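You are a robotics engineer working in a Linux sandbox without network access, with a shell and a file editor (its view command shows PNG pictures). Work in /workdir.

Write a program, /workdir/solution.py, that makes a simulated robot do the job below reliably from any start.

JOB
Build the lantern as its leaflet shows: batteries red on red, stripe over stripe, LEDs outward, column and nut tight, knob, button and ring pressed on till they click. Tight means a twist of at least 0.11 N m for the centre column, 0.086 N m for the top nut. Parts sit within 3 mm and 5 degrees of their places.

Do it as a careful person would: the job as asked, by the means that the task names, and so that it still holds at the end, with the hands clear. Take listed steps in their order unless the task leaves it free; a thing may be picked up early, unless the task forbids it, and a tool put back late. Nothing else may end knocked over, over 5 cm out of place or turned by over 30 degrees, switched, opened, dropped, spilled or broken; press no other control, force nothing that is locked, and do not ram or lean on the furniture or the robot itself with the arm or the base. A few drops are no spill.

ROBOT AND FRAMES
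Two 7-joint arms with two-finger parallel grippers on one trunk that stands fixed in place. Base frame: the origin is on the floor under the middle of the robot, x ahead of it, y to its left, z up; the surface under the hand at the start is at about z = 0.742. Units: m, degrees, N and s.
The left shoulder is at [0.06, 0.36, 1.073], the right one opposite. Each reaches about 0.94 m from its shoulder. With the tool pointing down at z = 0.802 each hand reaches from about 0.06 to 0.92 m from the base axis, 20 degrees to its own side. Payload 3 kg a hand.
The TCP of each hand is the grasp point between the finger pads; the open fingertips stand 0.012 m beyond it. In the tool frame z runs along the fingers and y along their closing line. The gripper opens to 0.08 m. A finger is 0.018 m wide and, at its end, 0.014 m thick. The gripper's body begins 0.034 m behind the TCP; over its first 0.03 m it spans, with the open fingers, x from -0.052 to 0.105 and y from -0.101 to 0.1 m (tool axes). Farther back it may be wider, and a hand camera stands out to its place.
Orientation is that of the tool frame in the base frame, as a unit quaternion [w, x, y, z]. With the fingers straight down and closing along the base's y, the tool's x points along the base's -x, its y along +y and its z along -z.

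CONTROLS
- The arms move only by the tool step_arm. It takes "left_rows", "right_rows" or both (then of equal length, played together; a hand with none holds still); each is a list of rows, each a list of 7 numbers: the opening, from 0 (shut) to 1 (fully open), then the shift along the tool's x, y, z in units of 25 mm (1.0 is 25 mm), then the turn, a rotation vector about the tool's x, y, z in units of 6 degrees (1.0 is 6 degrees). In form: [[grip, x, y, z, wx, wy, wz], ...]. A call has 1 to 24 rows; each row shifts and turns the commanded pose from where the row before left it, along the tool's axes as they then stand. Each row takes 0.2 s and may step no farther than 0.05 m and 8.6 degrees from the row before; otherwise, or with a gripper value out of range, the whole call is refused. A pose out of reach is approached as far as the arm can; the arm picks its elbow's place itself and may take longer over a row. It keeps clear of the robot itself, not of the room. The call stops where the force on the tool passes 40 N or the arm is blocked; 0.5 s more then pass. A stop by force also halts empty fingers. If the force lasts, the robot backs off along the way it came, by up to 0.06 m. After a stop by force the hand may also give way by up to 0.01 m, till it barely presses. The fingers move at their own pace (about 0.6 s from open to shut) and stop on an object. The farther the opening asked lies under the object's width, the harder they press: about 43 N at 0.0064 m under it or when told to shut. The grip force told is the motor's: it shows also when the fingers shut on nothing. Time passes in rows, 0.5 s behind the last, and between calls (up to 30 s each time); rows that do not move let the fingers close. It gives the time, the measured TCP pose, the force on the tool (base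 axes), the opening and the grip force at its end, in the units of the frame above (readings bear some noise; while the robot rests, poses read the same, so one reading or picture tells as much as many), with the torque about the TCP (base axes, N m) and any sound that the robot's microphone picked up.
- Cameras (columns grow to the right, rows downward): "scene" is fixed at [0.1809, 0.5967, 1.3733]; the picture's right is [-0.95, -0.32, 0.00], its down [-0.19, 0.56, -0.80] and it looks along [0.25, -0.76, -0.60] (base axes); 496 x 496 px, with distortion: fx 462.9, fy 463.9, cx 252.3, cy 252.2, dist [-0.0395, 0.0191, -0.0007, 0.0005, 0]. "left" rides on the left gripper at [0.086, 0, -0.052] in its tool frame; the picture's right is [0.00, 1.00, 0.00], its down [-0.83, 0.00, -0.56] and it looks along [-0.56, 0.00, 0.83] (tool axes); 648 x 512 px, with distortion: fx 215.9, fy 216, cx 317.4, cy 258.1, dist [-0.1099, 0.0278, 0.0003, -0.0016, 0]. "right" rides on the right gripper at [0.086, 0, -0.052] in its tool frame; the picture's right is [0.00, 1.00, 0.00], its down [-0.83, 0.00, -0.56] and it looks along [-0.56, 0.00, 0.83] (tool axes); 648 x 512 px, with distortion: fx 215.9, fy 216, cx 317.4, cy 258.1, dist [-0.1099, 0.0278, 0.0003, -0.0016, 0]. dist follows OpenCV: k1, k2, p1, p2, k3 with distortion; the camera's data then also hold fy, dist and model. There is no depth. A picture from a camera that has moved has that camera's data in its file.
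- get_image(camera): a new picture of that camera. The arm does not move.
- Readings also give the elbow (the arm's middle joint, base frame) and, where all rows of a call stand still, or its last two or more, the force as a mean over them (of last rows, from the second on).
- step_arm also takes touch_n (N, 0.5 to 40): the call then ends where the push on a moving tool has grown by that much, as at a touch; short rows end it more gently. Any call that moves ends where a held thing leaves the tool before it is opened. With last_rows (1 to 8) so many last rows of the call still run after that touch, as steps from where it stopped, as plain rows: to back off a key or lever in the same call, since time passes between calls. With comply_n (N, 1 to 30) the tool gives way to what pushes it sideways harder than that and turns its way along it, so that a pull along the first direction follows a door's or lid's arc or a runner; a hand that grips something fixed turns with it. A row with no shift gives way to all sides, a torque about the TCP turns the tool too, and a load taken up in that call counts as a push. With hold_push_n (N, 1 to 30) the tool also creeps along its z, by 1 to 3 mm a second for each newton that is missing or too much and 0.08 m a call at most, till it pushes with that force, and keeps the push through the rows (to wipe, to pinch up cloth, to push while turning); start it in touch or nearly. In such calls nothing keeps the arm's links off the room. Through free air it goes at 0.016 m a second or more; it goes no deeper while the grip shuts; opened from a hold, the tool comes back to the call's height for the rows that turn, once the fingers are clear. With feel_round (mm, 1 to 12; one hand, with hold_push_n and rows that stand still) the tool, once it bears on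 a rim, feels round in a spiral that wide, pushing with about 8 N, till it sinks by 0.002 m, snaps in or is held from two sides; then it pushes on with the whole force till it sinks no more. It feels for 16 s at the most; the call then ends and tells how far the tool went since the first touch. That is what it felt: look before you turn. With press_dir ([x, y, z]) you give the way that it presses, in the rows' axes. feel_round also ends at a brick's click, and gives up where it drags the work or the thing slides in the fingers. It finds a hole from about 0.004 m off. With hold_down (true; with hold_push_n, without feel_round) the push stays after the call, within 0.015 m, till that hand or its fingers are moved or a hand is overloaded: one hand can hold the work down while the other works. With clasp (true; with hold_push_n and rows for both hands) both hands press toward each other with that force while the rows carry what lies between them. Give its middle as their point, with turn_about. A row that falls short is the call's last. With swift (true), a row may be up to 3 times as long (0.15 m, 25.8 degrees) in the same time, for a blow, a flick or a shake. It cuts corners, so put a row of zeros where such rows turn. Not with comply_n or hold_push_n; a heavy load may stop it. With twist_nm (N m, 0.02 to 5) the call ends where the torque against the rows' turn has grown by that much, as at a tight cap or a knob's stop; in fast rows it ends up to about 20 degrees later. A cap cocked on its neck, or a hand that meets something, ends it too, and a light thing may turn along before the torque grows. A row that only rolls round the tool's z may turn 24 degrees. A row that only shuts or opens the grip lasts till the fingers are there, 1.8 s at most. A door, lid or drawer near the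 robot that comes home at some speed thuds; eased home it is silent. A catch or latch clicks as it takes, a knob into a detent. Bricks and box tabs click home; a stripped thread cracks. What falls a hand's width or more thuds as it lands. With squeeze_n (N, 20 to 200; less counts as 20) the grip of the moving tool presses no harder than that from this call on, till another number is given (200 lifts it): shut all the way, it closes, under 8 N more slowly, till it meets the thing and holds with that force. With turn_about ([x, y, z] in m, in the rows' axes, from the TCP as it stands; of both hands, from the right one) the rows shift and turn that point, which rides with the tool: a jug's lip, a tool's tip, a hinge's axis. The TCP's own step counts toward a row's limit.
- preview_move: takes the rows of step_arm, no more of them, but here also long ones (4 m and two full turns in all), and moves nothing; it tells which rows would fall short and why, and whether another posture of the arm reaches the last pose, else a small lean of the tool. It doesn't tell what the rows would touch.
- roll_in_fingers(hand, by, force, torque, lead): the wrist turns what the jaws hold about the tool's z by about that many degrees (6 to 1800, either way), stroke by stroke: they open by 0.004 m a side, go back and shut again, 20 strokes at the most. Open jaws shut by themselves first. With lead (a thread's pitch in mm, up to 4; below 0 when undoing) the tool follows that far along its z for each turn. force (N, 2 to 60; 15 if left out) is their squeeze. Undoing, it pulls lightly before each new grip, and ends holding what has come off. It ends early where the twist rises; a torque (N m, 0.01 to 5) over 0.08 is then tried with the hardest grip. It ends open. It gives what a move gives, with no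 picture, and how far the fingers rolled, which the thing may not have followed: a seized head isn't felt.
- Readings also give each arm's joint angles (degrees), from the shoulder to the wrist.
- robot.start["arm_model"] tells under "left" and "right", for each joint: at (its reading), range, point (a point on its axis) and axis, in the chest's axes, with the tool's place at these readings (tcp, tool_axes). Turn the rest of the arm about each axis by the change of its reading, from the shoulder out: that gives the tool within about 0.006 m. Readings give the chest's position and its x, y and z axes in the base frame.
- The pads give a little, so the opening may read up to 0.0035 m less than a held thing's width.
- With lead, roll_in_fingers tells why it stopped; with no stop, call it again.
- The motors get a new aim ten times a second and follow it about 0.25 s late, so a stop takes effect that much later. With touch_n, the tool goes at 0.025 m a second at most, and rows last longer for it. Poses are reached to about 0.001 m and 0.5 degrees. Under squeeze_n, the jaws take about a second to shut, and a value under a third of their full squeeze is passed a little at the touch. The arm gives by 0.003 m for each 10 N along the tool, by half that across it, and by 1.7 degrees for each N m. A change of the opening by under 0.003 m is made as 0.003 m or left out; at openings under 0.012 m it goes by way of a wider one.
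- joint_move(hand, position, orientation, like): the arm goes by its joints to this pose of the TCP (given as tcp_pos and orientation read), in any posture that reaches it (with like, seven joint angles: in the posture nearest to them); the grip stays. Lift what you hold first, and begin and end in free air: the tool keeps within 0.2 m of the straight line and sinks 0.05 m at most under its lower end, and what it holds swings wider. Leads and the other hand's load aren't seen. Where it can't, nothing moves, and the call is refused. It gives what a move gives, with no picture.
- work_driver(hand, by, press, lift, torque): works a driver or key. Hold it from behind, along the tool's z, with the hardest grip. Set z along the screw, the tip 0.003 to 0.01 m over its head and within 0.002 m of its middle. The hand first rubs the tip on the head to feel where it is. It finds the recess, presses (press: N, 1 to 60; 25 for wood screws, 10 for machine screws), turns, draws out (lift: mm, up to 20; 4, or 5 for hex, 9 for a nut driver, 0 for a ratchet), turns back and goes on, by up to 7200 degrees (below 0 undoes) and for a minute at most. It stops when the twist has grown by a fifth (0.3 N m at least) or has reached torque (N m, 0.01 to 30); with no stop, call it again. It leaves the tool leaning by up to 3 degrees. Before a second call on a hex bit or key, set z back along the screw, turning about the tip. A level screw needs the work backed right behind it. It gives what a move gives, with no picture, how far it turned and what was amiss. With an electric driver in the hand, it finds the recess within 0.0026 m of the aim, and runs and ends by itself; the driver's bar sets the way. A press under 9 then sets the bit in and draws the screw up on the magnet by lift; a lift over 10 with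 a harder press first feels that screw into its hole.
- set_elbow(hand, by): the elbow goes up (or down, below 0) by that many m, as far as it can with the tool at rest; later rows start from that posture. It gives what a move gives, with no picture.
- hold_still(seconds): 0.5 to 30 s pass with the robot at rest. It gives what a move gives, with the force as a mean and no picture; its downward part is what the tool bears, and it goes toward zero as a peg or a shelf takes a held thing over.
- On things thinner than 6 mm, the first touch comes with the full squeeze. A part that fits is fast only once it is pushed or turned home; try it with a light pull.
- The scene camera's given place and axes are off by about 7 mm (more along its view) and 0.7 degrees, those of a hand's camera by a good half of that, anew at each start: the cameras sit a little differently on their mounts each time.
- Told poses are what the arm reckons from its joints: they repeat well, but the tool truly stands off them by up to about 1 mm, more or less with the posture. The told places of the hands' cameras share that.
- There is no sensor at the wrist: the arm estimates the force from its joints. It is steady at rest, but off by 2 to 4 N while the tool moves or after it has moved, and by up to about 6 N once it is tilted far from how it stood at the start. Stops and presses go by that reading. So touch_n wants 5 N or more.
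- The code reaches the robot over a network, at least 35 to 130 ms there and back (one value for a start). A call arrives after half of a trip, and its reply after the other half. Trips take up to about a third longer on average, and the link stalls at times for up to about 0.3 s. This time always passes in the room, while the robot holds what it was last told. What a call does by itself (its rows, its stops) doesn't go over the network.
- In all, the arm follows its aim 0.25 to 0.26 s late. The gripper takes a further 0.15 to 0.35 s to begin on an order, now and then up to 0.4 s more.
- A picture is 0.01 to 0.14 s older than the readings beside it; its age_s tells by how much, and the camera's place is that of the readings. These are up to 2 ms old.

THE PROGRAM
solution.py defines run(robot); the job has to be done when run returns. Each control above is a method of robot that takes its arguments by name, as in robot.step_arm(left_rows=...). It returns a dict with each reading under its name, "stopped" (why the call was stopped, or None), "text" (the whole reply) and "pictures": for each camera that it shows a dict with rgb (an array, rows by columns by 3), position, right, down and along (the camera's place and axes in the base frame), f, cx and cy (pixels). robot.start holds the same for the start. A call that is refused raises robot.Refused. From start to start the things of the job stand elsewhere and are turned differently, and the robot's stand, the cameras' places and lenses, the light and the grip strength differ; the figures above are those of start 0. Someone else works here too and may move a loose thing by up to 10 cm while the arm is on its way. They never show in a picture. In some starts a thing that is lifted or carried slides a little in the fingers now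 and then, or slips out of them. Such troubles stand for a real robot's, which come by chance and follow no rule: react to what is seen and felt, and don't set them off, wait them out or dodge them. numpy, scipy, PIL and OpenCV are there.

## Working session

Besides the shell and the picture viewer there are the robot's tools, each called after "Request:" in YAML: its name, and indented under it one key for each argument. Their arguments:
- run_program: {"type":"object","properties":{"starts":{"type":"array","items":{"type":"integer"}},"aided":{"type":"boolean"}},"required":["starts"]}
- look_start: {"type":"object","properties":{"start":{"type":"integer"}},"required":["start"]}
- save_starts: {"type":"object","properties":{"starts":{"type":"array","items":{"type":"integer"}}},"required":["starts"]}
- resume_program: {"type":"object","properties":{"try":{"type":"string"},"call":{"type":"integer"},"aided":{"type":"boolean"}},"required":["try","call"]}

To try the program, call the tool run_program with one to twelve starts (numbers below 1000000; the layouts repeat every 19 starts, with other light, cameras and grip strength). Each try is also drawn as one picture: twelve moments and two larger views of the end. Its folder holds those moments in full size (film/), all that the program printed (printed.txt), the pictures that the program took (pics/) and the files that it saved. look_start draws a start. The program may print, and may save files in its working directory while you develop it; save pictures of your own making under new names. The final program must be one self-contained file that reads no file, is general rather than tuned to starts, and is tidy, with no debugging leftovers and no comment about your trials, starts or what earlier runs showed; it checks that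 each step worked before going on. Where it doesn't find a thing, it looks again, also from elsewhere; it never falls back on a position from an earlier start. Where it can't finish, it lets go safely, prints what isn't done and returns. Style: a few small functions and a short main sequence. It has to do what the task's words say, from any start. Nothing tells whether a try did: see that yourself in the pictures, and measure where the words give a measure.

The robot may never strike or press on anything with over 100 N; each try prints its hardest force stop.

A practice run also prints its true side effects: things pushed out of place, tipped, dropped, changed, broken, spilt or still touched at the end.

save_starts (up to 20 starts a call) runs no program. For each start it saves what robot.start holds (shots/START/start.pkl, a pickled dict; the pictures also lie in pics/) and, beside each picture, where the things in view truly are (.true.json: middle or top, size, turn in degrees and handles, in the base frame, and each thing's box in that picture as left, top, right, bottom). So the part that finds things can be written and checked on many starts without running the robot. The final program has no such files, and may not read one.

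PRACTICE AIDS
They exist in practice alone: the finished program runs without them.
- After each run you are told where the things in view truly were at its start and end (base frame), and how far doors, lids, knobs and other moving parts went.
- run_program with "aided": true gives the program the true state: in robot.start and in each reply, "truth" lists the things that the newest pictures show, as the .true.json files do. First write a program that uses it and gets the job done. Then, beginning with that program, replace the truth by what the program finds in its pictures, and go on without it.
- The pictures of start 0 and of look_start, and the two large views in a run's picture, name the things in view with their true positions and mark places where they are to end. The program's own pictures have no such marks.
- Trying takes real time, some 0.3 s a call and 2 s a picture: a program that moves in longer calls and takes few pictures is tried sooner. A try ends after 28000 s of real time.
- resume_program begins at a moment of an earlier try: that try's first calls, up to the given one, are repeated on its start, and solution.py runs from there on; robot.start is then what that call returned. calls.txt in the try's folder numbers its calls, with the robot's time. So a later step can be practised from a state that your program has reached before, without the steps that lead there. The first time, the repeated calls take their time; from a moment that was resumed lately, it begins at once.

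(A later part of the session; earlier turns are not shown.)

```bash
cd /workdir && ls && python3 final.py && wc -l solution.py && head -60 solution.py
```

```text
a_tmp.py
ba.py
bt.py
build.sh
cam.py
chk.py
chk2.py
chk3.py
cover.py
detect_show.py
detect_test.py
dev.py
eval_small.py
fall_set.pkl
fall_set.py
fall_test.py
fallen.py
final.py
fs.py
ft2.py
harness.py
iktest.py
layouts.py
lib0.py
logrobot.py
mk.py
mont.py
negsum.py
offcase.py
offplan.py
old
ortho.py
pics
rect.py
rep.py
runs
shots
show.sh
sim.py
simshow.py
solution.py
src
start0
sub.py
t.py
tmp
tr.py
trace.py
x_1.py
x_all.py
x_b.py
x_c.py
x_d.py
x_drop.py
x_k.py
x_look.py
x_pinch.py
x_ring.py
undefined set() lines 1847 longest 142
1847 solution.py
"""Builds the lantern as its leaflet shows.

The hand cameras find the parts by their outlines. Each part is then gripped, lined up over the lantern by a fresh
picture and lowered till it touches; the height of that touch, a click or the twist tells whether it is home.
A part that has slipped or was moved is searched for, set right and fetched again.
"""
import contextlib
import copy
import functools
import itertools
from dataclasses import dataclass

import cv2
import numpy as np
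from scipy import ndimage
from scipy.spatial.transform import Rotation

MM = 0.001


# ---------------------------------------------------------------- frames

def frame(pos=(0, 0, 0), yaw=0.0, pitch=0.0, roll=0.0):
    """A 4 x 4 pose; the turns (degrees) are about z, then the new y, then the new x."""
    T = np.eye(4)
    T[:3, :3] = Rotation.from_euler("ZYX", [yaw, pitch, roll], degrees=True).as_matrix()
    T[:3, 3] = pos
    return T


def twist(x):
    """The pose for a small shift x[:3] and a rotation vector x[3:]."""
    T = np.eye(4)
    T[:3, :3] = cv2.Rodrigues(np.array(x[3:6], float))[0]
    T[:3, 3] = x[:3]
    return T


def inv(T):
    return np.linalg.inv(T)


def apply(T, points):
    return np.asarray(points) @ T[:3, :3].T + T[:3, 3]


def moved(T, shift):
    """T, shifted along the base axes."""
    T = T.copy()
    T[:3, 3] += shift
    return T


def nudged(T, x, about=(0, 0, 0)):
    """T, shifted by x[:3] and turned by x[3:] along the base axes, about one of its points."""
    pivot = frame(apply(T, about))
    return pivot @ twist(x) @ inv(pivot) @ T


def raised(T, height):
```

```bash
cd /workdir && sed -n 60,620p solution.py
```

```text
def raised(T, height):
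    return moved(T, (0, 0, height))


def yaw_of(T):
    return np.degrees(np.arctan2(T[1, 0], T[0, 0]))


def tilt_of(T):
    return np.degrees(np.arccos(np.clip(T[2, 2], -1, 1)))


def wrap(angle, period=360.0):
    return (angle + period / 2) % period - period / 2


def norm(v):
    return np.linalg.norm(v, axis=-1)


# ---------------------------------------------------------------- pictures and outline fitting

CAMERA = frame((0.0864, 0, -0.0512), 0, -34.21) @ frame(yaw=90)
# Weights of red, green, blue, of thin bright lines and of greyness, by which an outline stands out.
LIGHT, DARK, RIDGE = np.array([[.8, .2, 0, 0, 0], [-.3, -.3, -.4, 0, 0], [0, 0, 0, 2, 0]], np.float32)
GREEN, RED, BLUE = np.array([[0, 1, -1, 0, 0], [.35, -.35, 0, 0, 0], [0, 0, 1, 0, 0]], np.float32)
WARM, YELLOW, GREY = np.array([[1, 0, -1, 0, 0], [.5, .5, -1, 0, 0], [0, 0, 0, 0, 1]], np.float32)


def cylinder(radius, z0, z1=None, x=0.0, y=0.0):
    """Corner points of an upright cylinder, or of a disc; sizes in mm."""
    a = np.linspace(0, 2 * np.pi, 40, endpoint=False)
    rims = [np.c_[x + radius * np.cos(a), y + radius * np.sin(a), np.full(40, z)] for z in (z0, z1) if z is not None]
    return np.vstack(rims) * MM


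def block(sx, sy, z0, z1=None, x=0.0, y=0.0, corner=0.0):
    """Corner points of a block with rounded upright edges, or of a flat patch; sizes in mm."""
    a = np.radians(np.concatenate([90 * k + np.linspace(0, 90, 7 if corner else 1) for k in range(4)]))
    signs = np.repeat([[1, 1], [-1, 1], [-1, -1], [1, -1]], len(a) // 4, axis=0)
    xy = signs * [sx / 2 - corner, sy / 2 - corner] + corner * np.c_[np.cos(a), np.sin(a)] + [x, y]
    return np.vstack([np.c_[xy, np.full(len(xy), z)] for z in (z0, z1) if z is not None]) * MM


def sample(image, uv):
    uv = uv.astype(np.float32)
    return cv2.remap(image, uv[..., 0], uv[..., 1], cv2.INTER_NEAREST if image.dtype == np.uint8 else cv2.INTER_CUBIC)


class View:
    """A hand camera's picture, freed of lens distortion, with the tool pose at which it was taken."""

    def __init__(self, picture, tool, width, mount):
        self.K = np.array([[picture["f"], 0, picture["cx"]], [0, picture["fy"], picture["cy"]], [0, 0, 1]])
        size = picture["rgb"].shape[1::-1]
        maps = cv2.initUndistortRectifyMap(self.K, np.array(picture["dist"], float), None, self.K, size, cv2.CV_32FC1)
        rgb = cv2.remap(picture["rgb"].astype(np.float32), *maps, cv2.INTER_CUBIC)
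        lines = cv2.morphologyEx(cv2.GaussianBlur(rgb[..., 0], (0, 0), 0.8), cv2.MORPH_TOPHAT,
                                 cv2.getStructuringElement(cv2.MORPH_ELLIPSE, (9, 9)))
        smooth = cv2.GaussianBlur(rgb, (0, 0), 0.6)
        grey = cv2.morphologyEx(-100 * np.ptp(smooth, axis=2) / (smooth.max(2) + 10), cv2.MORPH_OPEN, np.ones((3, 3)))
        self.image, self.layers = np.dstack([rgb, lines, grey]), {}
        self.tool, self.width, self.mount = tool, width, mount

    @property
    def camera(self):
        return self.tool @ self.mount

    def pixels(self, points):
        """Pixels of points that are given in the camera's frame."""
        return points[..., :2] / np.maximum(points[..., 2:], 1e-3) * self.K.diagonal()[:2] + self.K[:2, 2]

    def project(self, points):
        return self.pixels(apply(inv(self.camera), points))

    def layer(self, colour):
        if tuple(colour) not in self.layers:
            self.layers[tuple(colour)] = self.image @ colour
        return self.layers[tuple(colour)]

    def open_pixels(self, covers=()):
        """A mask of what is hidden neither by the hand nor by convex covers, given by their corners."""
        mask = np.zeros(self.image.shape[:2], np.uint8)
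        mask[4:-4, 4:-4] = 1
        half = self.width / 2 / MM
        hand = [block(44, 200, -34, -40)]
        for side in (1, -1):
            hand += [block(17.6, 14.2, -5.8, 10, y=side * (half + 7.1)),
                     np.vstack([block(17.6, 6, -5.8, y=side * (half + 11.5)), block(21, 26, -34, y=side * (half + 13)),
                                block(21, 12, -20, y=side * (half + 20))])]
        for corners in [apply(self.tool, piece) for piece in hand] + list(covers):
            hull = cv2.convexHull(self.project(corners).round().astype(np.int32))
            cv2.fillConvexPoly(mask, hull, 0)
        return cv2.erode(mask, np.ones((3, 3), np.uint8))


def outline(view, corners, to_camera, spacing=2.0):
    """Points along the outline of a convex piece, their pixels, and the outward normals there."""
    uv = view.pixels(apply(to_camera, corners))
    a = cv2.convexHull(uv.astype(np.float32), returnPoints=False).ravel()
    b = np.roll(a, -1)
    length = norm(uv[b] - uv[a]) + 1e-9
    ends = np.cumsum(length)
    count = int(np.clip(ends[-1] / spacing, 12, 250))
    at = (np.arange(count) + 0.5) * ends[-1] / count
    k = np.searchsorted(ends, at)
    t = ((ends[k] - at) / length[k])[:, None]
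    points = t * corners[a[k]] + (1 - t) * corners[b[k]]
    along = (uv[b[k]] - uv[a[k]]) / length[k, None]
    return points, view.pixels(apply(to_camera, points)), np.c_[along[:, 1], -along[:, 0]]


def faces_away(corners, to_camera):
    """Whether a piece is a flat patch that is seen from behind."""
    normal = np.cross(corners[1] - corners[0], corners[-1] - corners[0])
    flat = np.abs((corners - corners[0]) @ normal).max() < 1e-6 * norm(normal)
    return flat and apply(to_camera, corners[0]) @ (to_camera[:3, :3] @ normal) > 0


def find_edges(view, pieces, to_camera, reach, mask=None):
    """Looks across each outline for the step in its colour: model points, edge pixels, normals, step sizes."""
    steps = np.arange(-reach - 1.5, reach + 1.51, 0.5)
    found = []
    for corners, colour in pieces:
        points, uv, normal = outline(view, corners, to_camera)
        profile = sample(view.layer(colour), uv[:, None] + steps[None, :, None] * normal[:, None])
        slope = -ndimage.gaussian_filter1d(profile, 1.5, axis=1, order=1, mode="nearest") * 2
        k = np.argmax(slope[:, 2:-2] * (1 - 0.4 * (steps[2:-2] / (reach + 1)) ** 2), axis=1) + 2
        rows = np.arange(len(k))
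        k = k - 1 + np.argmax([slope[rows, k + d] for d in (-1, 0, 1)], axis=0)
        before, peak, after = (slope[rows, k + d] for d in (-1, 0, 1))
        offset = steps[k] + 0.25 * (before - after) / np.minimum(before - 2 * peak + after, -1e-6)
        strength = np.where((peak >= before) & (peak >= after), peak, 0)
        keep = np.ones(len(k), bool) if mask is None else sample(mask, uv[None])[0] > 0
        keep &= not faces_away(corners, to_camera)
        edge = uv + np.clip(offset, -99, 99)[:, None] * normal
        found.append([column[keep] for column in (points, edge, normal, strength)])
    return [np.concatenate(column) for column in zip(*found)]


def fit(sightings, spread, reaches=(8, 4, 2.5, 2), weakest=2.5):
    """Fits parameters x, from zero and of the given spread, so that outlines lie on edges.

    A sighting is (view, mask, pieces, place), where place(x) is the pieces' pose in the camera's frame.
    Returns x and, for each sighting, the share of its outline that is matched.
    """
    spread = np.array(spread, float)
    x = np.zeros(len(spread))
    for reach in reaches:
        edges = [find_edges(view, pieces, place(x * spread), reach, mask) for view, mask, pieces, place in sightings]
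        trust = [np.clip(e[3] / weakest - 0.5, 0, 1.5) / 1.5 for e in edges]

        def misfit(x):
            return [((view.pixels(apply(place(x * spread), points)) - uv) * normal).sum(1)
                    for (view, _, _, place), (points, uv, normal, _) in zip(sightings, edges)]

        r = np.concatenate(misfit(x))
        J = np.array([(np.concatenate(misfit(x + 0.01 * e)) - r) / 0.01 for e in np.eye(len(x))]).T
        step = np.zeros(len(x))
        for scale in np.geomspace(reach, max(reach / 4, 0.5), 6):
            weight = np.concatenate(trust) / (1 + ((r + J @ step) / scale) ** 2) ** 2
            step = -np.linalg.solve(J.T @ (J * weight[:, None]) + np.eye(len(x)), J.T @ (weight * r) + x)
        x = x + step
    return x * spread, [float(np.sum(t * (np.abs(r) < 1.2)) / max(len(t), 10)) for t, r in zip(trust, misfit(x))]


def fit_standing(views, pieces, pose, covers=(), shift=0.004, turn=0.1, **options):
    """The pose of a thing that has slid or turned a little on the table, and the share of its outline that is matched."""
    def placed(x):
        return nudged(pose, [x[0], x[1], 0, 0, 0, x[2]])

    sightings = [(v, v.open_pixels(covers), pieces, lambda x, c=inv(v.camera): c @ placed(x)) for v in views]
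    x, shares = fit(sightings, [shift, shift, turn], **options)
    return placed(x), float(np.mean(shares))


def finger_pieces(width):
    half = width / 2 / MM
    return [piece for side in (1, -1) for piece in (
        (block(18.9, 8.8, -4.5, 9.8, x=-0.65, y=side * (half + 5.0)), DARK),
        (block(0.02, 5.05, -4.5, 10.0, x=8.8, y=side * (half + 11.92)), LIGHT))]


def mount_by_fingers(view):
    """A first guess of how a camera sits on its hand."""
    tries = []
    for dx, dy in itertools.product((-0.006, 0, 0.006), repeat=2):
        start = CAMERA @ frame((dx, dy, 0))
        x, shares = fit([(view, None, finger_pieces(view.width), lambda x: inv(start @ frame(x)))], [0.005] * 3,
                        reaches=(12, 8, 4, 2))
        tries.append((shares[0], start @ frame(x)))
    return max(tries, key=lambda t: t[0])[1]


def calibrate(views, things):
    """How a camera truly sits on its hand, from the fingers and from things (pieces, pose) seen from several sides."""
    start = views[0].mount
    sightings = []
    for view in views:
        sightings.append((view, None, finger_pieces(view.width), lambda x: inv(start @ twist(x[:6]))))
        mask = view.open_pixels()
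        for k, (pieces, pose) in enumerate(things):
            def place(x, tool=view.tool, pose=pose, k=6 + 3 * k):
                return inv(tool @ start @ twist(x[:6])) @ pose @ twist([x[k], x[k + 1], 0, 0, 0, x[k + 2]])
            sightings.append((view, mask, pieces, place))
    x, _ = fit(sightings, [0.004] * 3 + [0.007] * 3 + [0.004, 0.004, 0.05] * len(things), reaches=(8, 4, 2.5, 2))
    return start @ twist(x[:6])


# ---------------------------------------------------------------- the things (mm, from the middle of their foot)

@dataclass
class Kind:
    looks: list             # convex pieces, each with the colour step at its outline
    body: list              # blocks (sx, sy, z0, z1, corner, x, y) that it fills
    key: tuple = None       # a flat outline and its colour step, by which it is searched
    yaws: tuple = (0,)      # turns of the key that are tried
    faces: int = 1          # turns that the key cannot tell apart
    least: float = 0.45     # the score from which it counts as found
    tries: int = 20         # how many of the key's best matches are looked at
    chance: float = 0.1     # the score that other things may reach in the search for it after a fall
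    marks: tuple = ()       # further pieces that tell how it lies after a fall
    rest: tuple = (0, 0, 0, 0, 0, 0)    # how it lies on the table: shift (mm), yaw, pitch and roll

    @property
    def round(self):
        return all(len(body) > 4 and body[0] == 2 * body[4] for body in self.body)

    @property
    def pieces(self):
        return self.looks + list(self.marks)

    @property
    def corners(self):
        return np.vstack([corners for corners, _ in self.pieces])

    @property
    def middle(self):
        return (self.corners.min(0) + self.corners.max(0)) / 2


def round_body(diameter, z0, z1, x=0.0, y=0.0):
    return diameter, diameter, z0, z1, diameter / 2, x, y


SOCKETS = [(31, 31), (-31, 31), (-31, -31), (31, -31)]
RACKS = {"rod rack": {"rod 1": 105, "rod 2": 63, "rod 3": 21, "rod 4": -21, "column": -67},
         "board rack": {"board 1": 63, "board 2": 21, "board 3": -21, "board 4": -63}}
SHEET = frame(pitch=-60) @ frame((0.15, 0, 0))
EYE, FRONT, UNDER = frame((0, 0, 0.0285), roll=90), frame(pitch=-90), frame(roll=180)
TORUS = np.vstack([cylinder(15 + 3 * np.cos(a), 3 * np.sin(a)) for a in np.radians(np.arange(-90, 91, 30))])

KINDS = {
    "mat": Kind([(block(666, 830, 0), -WARM)],
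                [(2000, 200, 0, 900, 0, 0, -650), (200, 2000, 0, 900, 0, 450), (700, 400, 0, 10, 0, 0, 650),
                 (140, 400, 0, 55, 0, -15, 673), (700, 400, 0, 120, 0, 0, 880)],
                (block(666, 830, 0), -WARM), least=0, tries=1),
    "leaflet": Kind([(apply(SHEET, block(300, 420, 0)), LIGHT)], [(200, 420, 0, 10, 0, 100)],
                    (block(24, 420, 0, x=12), LIGHT), tuple(range(-24, 25, 2)), least=0, tries=2),
    "rod rack": Kind([(block(52, 258, 0, 6), WARM)], [(52, 258, 0, 6), (24, 212, 0, 30, 0, 0, 19), round_body(7, 0, 20, 4, -111)],
                     (block(52, 258, 6), WARM), (-6, -3, 0, 3, 6), least=0.3),
    "board rack": Kind([(block(52, 162, 0, 6), WARM)], [(52, 162, 0, 6), (18, 158, 0, 19)],
                       (block(52, 162, 6), WARM), (-6, -3, 0, 3, 6), least=0.3),
    "deck": Kind([(block(99.2, 99.2, 0, 35.3, corner=15.6), GREEN), (cylinder(25.7, 35.3, 49.4), LIGHT),
                  (cylinder(4.25, 49.4), DARK), (cylinder(2.65, 35.3, 43.8, y=40), RED)]
                 + [(block(14.9, 2.45, 49.4, y=y), DARK) for y in (15, -15)]
                 + [(block(2.45, 14.9, 49.4, x=x), DARK) for x in (15, -15)]
                 + [(cylinder(3.1, 50.7, x=x, y=y), DARK) for x, y in SOCKETS],
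                 [(100, 100, 0, 37, 15), round_body(52, 0, 51), round_body(6, 0, 46, 0, 40), round_body(6, 0, 46, 0, -40)]
                 + [round_body(13, 0, 52, x, y) for x, y in SOCKETS],
                 (block(99, 99, 28, corner=15), GREEN), tuple(range(0, 90, 9)), 4, 0.3),
    "hood": Kind([(np.vstack([cylinder(54, 0, 7), cylinder(17.5, 26)]), GREEN), (cylinder(4.3, 26), DARK)],
                 [round_body(108, 0, 9), round_body(72, 0, 16), round_body(36, 0, 28)], (cylinder(54, 5), GREEN), least=0.3),
    "base": Kind([(np.vstack([block(99, 99, 0, 10.5, corner=15), block(92, 92, 19, corner=11)]), GREEN),
                  (cylinder(6.9, 15), RED), (cylinder(4.5, 15), DARK),
                  (block(12, 18, 4, x=25, y=19.3), RED), (block(12, 18, 4, x=25, y=-19.3), RED)],
                 [(100, 100, 0, 20, 15)], (block(97, 97, 12, corner=14), GREEN), tuple(range(0, 90, 9)), 4, 0.3),
    "battery": Kind([(block(65, 22, 0, 35), -BLUE), (block(13, 22, 0, 35, x=26), RED)], [(65, 22, 0, 36)],
                    (cylinder(11, 26, x=26), RED), faces=24,
                    marks=[(block(7, 5, 35.2, x=26, y=y), -WARM) for y in (5, -5)]),
    "retainer": Kind([(cylinder(25, 0, 13), LIGHT), (cylinder(7.5, 13), DARK)], [round_body(50, 0, 14)],
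                     (cylinder(25, 11), LIGHT), chance=0.2,
                     marks=[(apply(UNDER, cylinder(21, 0)), DARK), (apply(UNDER, cylinder(7.5, -10)), DARK)]),
    "ring": Kind([(apply(EYE, TORUS), YELLOW), (apply(EYE, cylinder(11.7, -0.1, 0.1)), -YELLOW), (cylinder(8, 0, 14.5), YELLOW)],
                 [round_body(16, 0, 15), (36, 6, 10.5, 46.5)], (cylinder(18, 5), YELLOW), faces=18,
                 rest=(0, 28.1, 10.2, 0, 0, 99.5)),
    "nut": Kind([(cylinder(14.8, 3.5, 11), GREY + DARK), (cylinder(3.6, 11), DARK)], [round_body(30, 0, 12)],
                (cylinder(14.7, 8), DARK), chance=0.3, marks=[(apply(UNDER, cylinder(3.6, 0)), DARK)]),
    "button": Kind([(cylinder(7, 0, 13), RED)], [round_body(14, 0, 14)], (cylinder(7.5, 8), RED), chance=0.3,
                   marks=[(apply(UNDER, cylinder(3.2, 0)), -LIGHT)]),
    "knob": Kind([(cylinder(8.2, 0, 13), DARK)], [round_body(17, 0, 14)], (cylinder(9, 8), DARK), chance=0.3,
                 marks=[(apply(UNDER, cylinder(3.2, 0)), DARK)]),
    "globe": Kind([(cylinder(29, 0, 91), LIGHT), (cylinder(29.2, 91), RIDGE), (cylinder(26.3, 91), -RIDGE)],
                  [round_body(58, 0, 92)], (cylinder(30.5, 91), RIDGE), least=0.2),
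    "board": Kind([(block(1.6, 14.9, -0.4, 70.4), GREY)], [(4, 15, 0, 70)], chance=0.3,
                  marks=[(apply(FRONT, block(5, 5, 1.4, x=z)), YELLOW) for z in range(18, 59, 10)]
                  + [(apply(FRONT, block(9, 4.5, 0.8, x=5, y=y)), YELLOW) for y in (3.3, -3.3)]),
    "rod": Kind([(cylinder(3, 0, 91), GREY)], [round_body(7, 0, 91)], chance=0.2),
    "column": Kind([(cylinder(3.5, 0, 53), GREY), (cylinder(8, 53, 119), GREY), (cylinder(6.5, 119, 137), GREY),
                    (cylinder(3.5, 137, 176), GREY)],
                   [round_body(8, 0, 176), round_body(18, 53, 137)]),
}


# ---------------------------------------------------------------- room to move

TABLE = 0.742


def lattice(x0, x1, y0, y1, z0, z1, step=5):
    """Points on the faces of a box, but for its back, too close for a rod to pass between them; sizes in mm."""
    axes = [np.linspace(a, b, int(np.ceil(abs(b - a) / step)) + 1) for a, b in ((x0, x1), (y0, y1), (z0, z1))]
    points = np.stack(np.meshgrid(*axes), -1).reshape(-1, 3)
    return points[((points == [x0, y0, z1]) | (points == [x1, y1, z1])).any(1)] * MM


@functools.cache
def hand_points(opening):
    """Points on the hand's surface, in the tool's frame."""
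    half = opening / 2 / MM
    finger = np.vstack([lattice(-9, 9, half, half + 14.2, -6, 12, 4), lattice(-10, 10, half, half + 21, -14, -6),
                        lattice(-11, 11, half, half + 27, -34, -14)])
    body = [lattice(-21, 21, -101, 101, -55, -34), lattice(-32, 32, -101, 101, -95, -60), lattice(-52, -25, -17, 17, -75, -41),
            lattice(70, 107, -23, 23, -85, -42), lattice(30, 70, -12, 12, -100, -70), lattice(-50, 50, -50, 50, -220, -100, 8)]
    return np.vstack([finger, finger * [1, -1, 1]] + body)


class Solid:
    """A block with rounded upright edges that a hand must keep off; sizes in mm."""

    def __init__(self, pose, sx, sy, z0, z1, corner=0.0, x=0.0, y=0.0):
        self.pose = pose @ frame(np.array([x, y, (z0 + z1) / 2]) * MM)
        self.half, self.corner = np.array([sx, sy, z1 - z0]) / 2 * MM, corner * MM
        extent = np.abs(self.pose[:3, :3]) @ self.half
        self.low, self.high = self.pose[:3, 3] - extent, self.pose[:3, 3] + extent

    def distance(self, points):
        beyond = np.abs((points - self.pose[:3, 3]) @ self.pose[:3, :3]) - self.half
        flat = beyond[:, :2] + self.corner
        side = norm(np.maximum(flat, 0)) + np.minimum(flat.max(1), 0) - self.corner
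        return np.hypot(np.maximum(side, 0), np.maximum(beyond[:, 2], 0)) + np.minimum(np.maximum(side, beyond[:, 2]), 0)


def clearance(tool, points, solids, enough=0.03):
    """How near the points, which ride with the tool, come to any of the solids."""
    points = apply(tool, points)
    low, high = points.min(0), points.max(0)
    least = enough
    for solid in solids:
        if (solid.low - least < high).all() and (solid.high + least > low).all():
            near = points[((points > solid.low - enough) & (points < solid.high + enough)).all(1)]
            least = min(least, solid.distance(near).min(initial=enough))
    return least


# ---------------------------------------------------------------- arms

SWING = 0.05        # how far an elbow may stand aside


def pointing(pos, yaw=0.0, lean=0.0, sway=0.0):
    """Tool pose with the fingers down; a lean takes the wrist to the camera's side, a sway to a finger's side."""
    return frame(pos, yaw, 180 - lean, sway)


def backed(tool, distance):
    return tool @ frame((0, 0, -distance))


def heading(tool):
    return np.degrees(np.arctan2(-tool[0, 1], tool[1, 1]))


def between(a, b, step=0.04, turn=8.0, spin=0.0):
    """Poses on the straight way from a to b, without a; spin is the part of the turn that is about the vertical."""
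    rotation = Rotation.from_matrix(a[:3, :3].T @ (frame(yaw=-spin) @ b)[:3, :3]).as_rotvec()
    shift = b[:3, 3] - a[:3, 3]
    count = max(1, int(np.ceil(max(norm(shift) / step, (np.degrees(norm(rotation)) + abs(spin)) / turn))))
    poses = []
    for t in np.arange(1, count + 1) / count:
        poses.append(frame(yaw=spin * t) @ a @ twist([0, 0, 0, *rotation * t]))
        poses[-1][:3, 3] = a[:3, 3] + shift * t
    return poses


class Chain:
    """An arm's joints, to tell what it reaches with ease."""

    def __init__(self, model, chest, side):
        self.rest, self.limits = np.array(model["at"]), np.array(model["range"])
        self.points, self.axes = np.array(model["point"]) + chest, np.array(model["axis"])
        self.tool = frame(np.array(model["tcp"]) + chest)
        self.tool[:3, :3] = Rotation.from_matrix(np.array(model["tool_axes"]).T).as_matrix()
        self.sign = 1 if side == "right" else -1

    def bearing(self, tool):
        offset = tool[:3, 3] - self.points[0]
        return np.degrees(np.arctan2(offset[1], offset[0]))

    def wound(self, tool):
        """The tool's heading, counted the way round that the wrist can turn."""
        middle = self.bearing(tool) + 45 * self.sign
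        return middle + wrap(heading(tool) - middle)

    def forward(self, joints):
        T, points, axes = np.eye(4), [], []
        for point, axis, angle in zip(self.points, self.axes, np.radians(joints - self.rest)):
            points.append(apply(T, point))
            axes.append(T[:3, :3] @ axis)
            turn = twist([0, 0, 0, *axis * angle])
            turn[:3, 3] = point - turn[:3, :3] @ point
            T = T @ turn
        return T @ self.tool, np.array(points), np.array(axes)

    def solve(self, tool, joints=None):
        """Joint angles for a tool pose, or None: the nearest to the given ones, or else those with the elbow up."""
        bearing, free = self.bearing(tool), [1, 1, joints is not None, 1, 1, 1, 1]
        if joints is None:
            joints = np.array([self.sign * bearing, 25, 0, 105, 0, 50, self.sign * (bearing - self.wound(tool))])
        for _ in range(25):
            now, points, axes = self.forward(joints)
            error = np.r_[tool[:3, 3] - now[:3, 3], 0.3 * cv2.Rodrigues(tool[:3, :3] @ now[:3, :3].T)[0].ravel()]
            if norm(error) < 0.001:
                return joints
            J = np.vstack([np.cross(axes, now[:3, 3] - points).T, 0.3 * axes.T]) * free
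            step = np.degrees(J.T @ np.linalg.solve(J @ J.T + 1e-4 * np.eye(6), error))
            joints = joints + step / max(1, np.abs(step).max() / 25)
        return None

    def swing(self, joints):
        """How far the elbow stands aside from the upright plane through shoulder and wrist."""
        points = self.forward(joints)[1]
        across = np.cross((0, 0, 1), points[5] - points[1])
        return abs((points[3] - points[1]) @ across) / norm(across)

    def ease(self, joints):
        """Degrees left to the nearest joint limit, stretched elbow or straight wrist; below 0 if out of reach."""
        if joints is None:
            return -90.0
        return min((joints - self.limits[:, 0]).min(), (self.limits[:, 1] - joints).min(), joints[3] - 30, joints[5] + 5)

    def balls(self, joints):
        """Centres and radii of balls that wrap the elbow, the forearm and the wrist."""
        tool, points, axes = self.forward(joints)
        back, inward, wrist = -self.sign * axes[4], self.sign * axes[5], points[5]
        centres = [points[3] + 0.06 * axes[3], points[3] - 0.06 * axes[3], wrist + 0.29 * back, wrist + 0.22 * back,
                   wrist + 0.16 * back + 0.05 * inward, wrist + 0.08 * back + 0.07 * inward, wrist + 0.075 * inward, wrist,
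                   points[6] - 0.08 * tool[:3, 2], points[6] - 0.125 * tool[:3, 2]]
        return np.array(centres), np.array([65, 65, 65, 62, 55, 50, 60, 60, 55, 55]) * MM

    def clearance(self, joints, solids):
        centres, radii = self.balls(joints)
        lowest = (centres[:, 2] - radii).min()
        return min([0.1] + [(solid.distance(centres) - radii).min() for solid in solids if solid.high[2] > lowest - 0.06])


class Arm:
    def __init__(self, robot, side):
        self.robot, self.side = robot, side
        self.chain = Chain(robot.start["arm_model"][side], np.array(robot.start["chest position"]), side)
        self.home = pointing((0.48, -0.36 * self.chain.sign, 1.38))
        self.mount, self.opening, self.heard, self.dropped = CAMERA, 0.08, "", False
        self.read(robot.start)

    def read(self, reply):
        self.reply = reply
        w, x, y, z = reply[self.side + "_orientation"]
        self.pose = frame(reply[self.side + "_tcp_pos"])
        self.pose[:3, :3] = Rotation.from_quat([x, y, z, w]).as_matrix()
        self.force = np.array(reply[self.side + "_force"], float)
        self.width = reply[self.side + "_gripper_width"]
        self.joints = np.array(reply[self.side + "_joint angles"], float)
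        self.heard += str(reply.get("heard", ""))
        self.dropped |= f"({self.side} hand): the held thing left" in (reply.get("stopped") or "")
        return reply

    @property
    def pushed(self):
        return norm(self.force) > 13

    def row(self, a, b):
        d = inv(a) @ b
        turn = Rotation.from_matrix(d[:3, :3]).as_rotvec(degrees=True)
        return [float(v) for v in (self.opening / 0.08, *d[:3, 3] / 0.025, *turn / 6)]

    def follow(self, poses, **options):
        """Leads the tool through the poses; False if it was stopped on the way."""
        rows = [self.row(a, b) for a, b in zip([self.pose] + poses, poses)]
        for i in range(0, len(rows), 24):
            if self.read(self.robot.step_arm(**{self.side + "_rows": rows[i:i + 24]}, **options))["stopped"]:
                return False
        return True

    def leg(self, a, b, **pace):
        return between(a, b, spin=self.chain.wound(b) - self.chain.wound(a), **pace)

    def way(self, targets, **pace):
        return [pose for a, b in zip([self.pose, *targets], targets) for pose in self.leg(a, b, **pace)]

    def move(self, *targets, step=0.04, turn=8.0, **options):
        return self.follow(self.way(targets, step=step, turn=turn) + [targets[-1]] * 2, **options)

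    def settle(self, goal, within=0.0003):
        """Goes to the goal and takes out what the joints fall short by."""
        for _ in range(4):
            self.move(goal, step=0.01)
            if norm((goal - self.pose)[:3, 3] * [1, 1, 0.4]) < within or self.pushed:
                break

    def probe(self, goal, force=6.0, step=0.002):
        """Goes slowly to the goal, unless the tool is pushed back by the force; tells if it was."""
        return not self.follow(between(self.pose, goal, step), touch_n=force)

    def raise_elbow(self):
        """Takes out the sideways swing that the elbow gathers on long ways."""
        if self.chain.swing(self.joints) > SWING:
            self.read(self.robot.set_elbow(hand=self.side, by=0.2))

    def go_home(self):
        """Goes home by the joints, which brings them into their plain posture."""
        x, y, z, w = Rotation.from_matrix(self.home[:3, :3]).as_quat().tolist()
        try:
            self.read(self.robot.joint_move(hand=self.side, position=self.home[:3, 3].tolist(), orientation=[w, x, y, z],
                                            like=self.chain.solve(self.home).tolist()))
        except self.robot.Refused:
            self.move(self.home)

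    def grip(self, opening, **options):
        self.opening = opening
        return self.follow([self.pose], **options)

    def look(self):
        picture = self.robot.get_image(camera=self.side)["pictures"][self.side]
        return View(picture, self.pose, self.width, self.mount)


# ---------------------------------------------------------------- finding things

LOOSE = ("deck", "hood", "base", "battery 1", "battery 2", "retainer", "ring", "nut", "button", "knob", "globe")
CELL = 0.002
GRID = np.stack(np.meshgrid(np.arange(0.16, 1.14, CELL), np.arange(-0.70, 0.56, CELL), [TABLE], indexing="ij"), -1)[:, :, 0]


def sharpness(view, points):
    """How well a view shows the points: best from near and from straight above."""
    offset = view.camera[:3, 3] - points
    return (offset[..., 2] / norm(offset)) ** 3 / norm(offset) ** 2


def edge_field(views, colour, height, covers):
    """The direction of the colour's rise all over the table at a height, as the views agree on it."""
    points = GRID + [0, 0, height]
    total, weights = 0, 1e-3
    for view in views:
        seen = apply(inv(view.camera), points)
        uv = view.pixels(seen)
        weight = cv2.erode(sample(view.open_pixels(covers), uv), np.ones((5, 5))) * (seen[..., 2] > 0.02)
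        weight = weight * sharpness(view, points)
        rise = np.stack(np.gradient(cv2.GaussianBlur(sample(view.layer(colour), uv), (0, 0), 0.9)), -1)
        total = total + rise * (weight / np.sqrt((rise ** 2).sum(-1) + 3.0 ** 2))[..., None]
        weights = weights + weight
```

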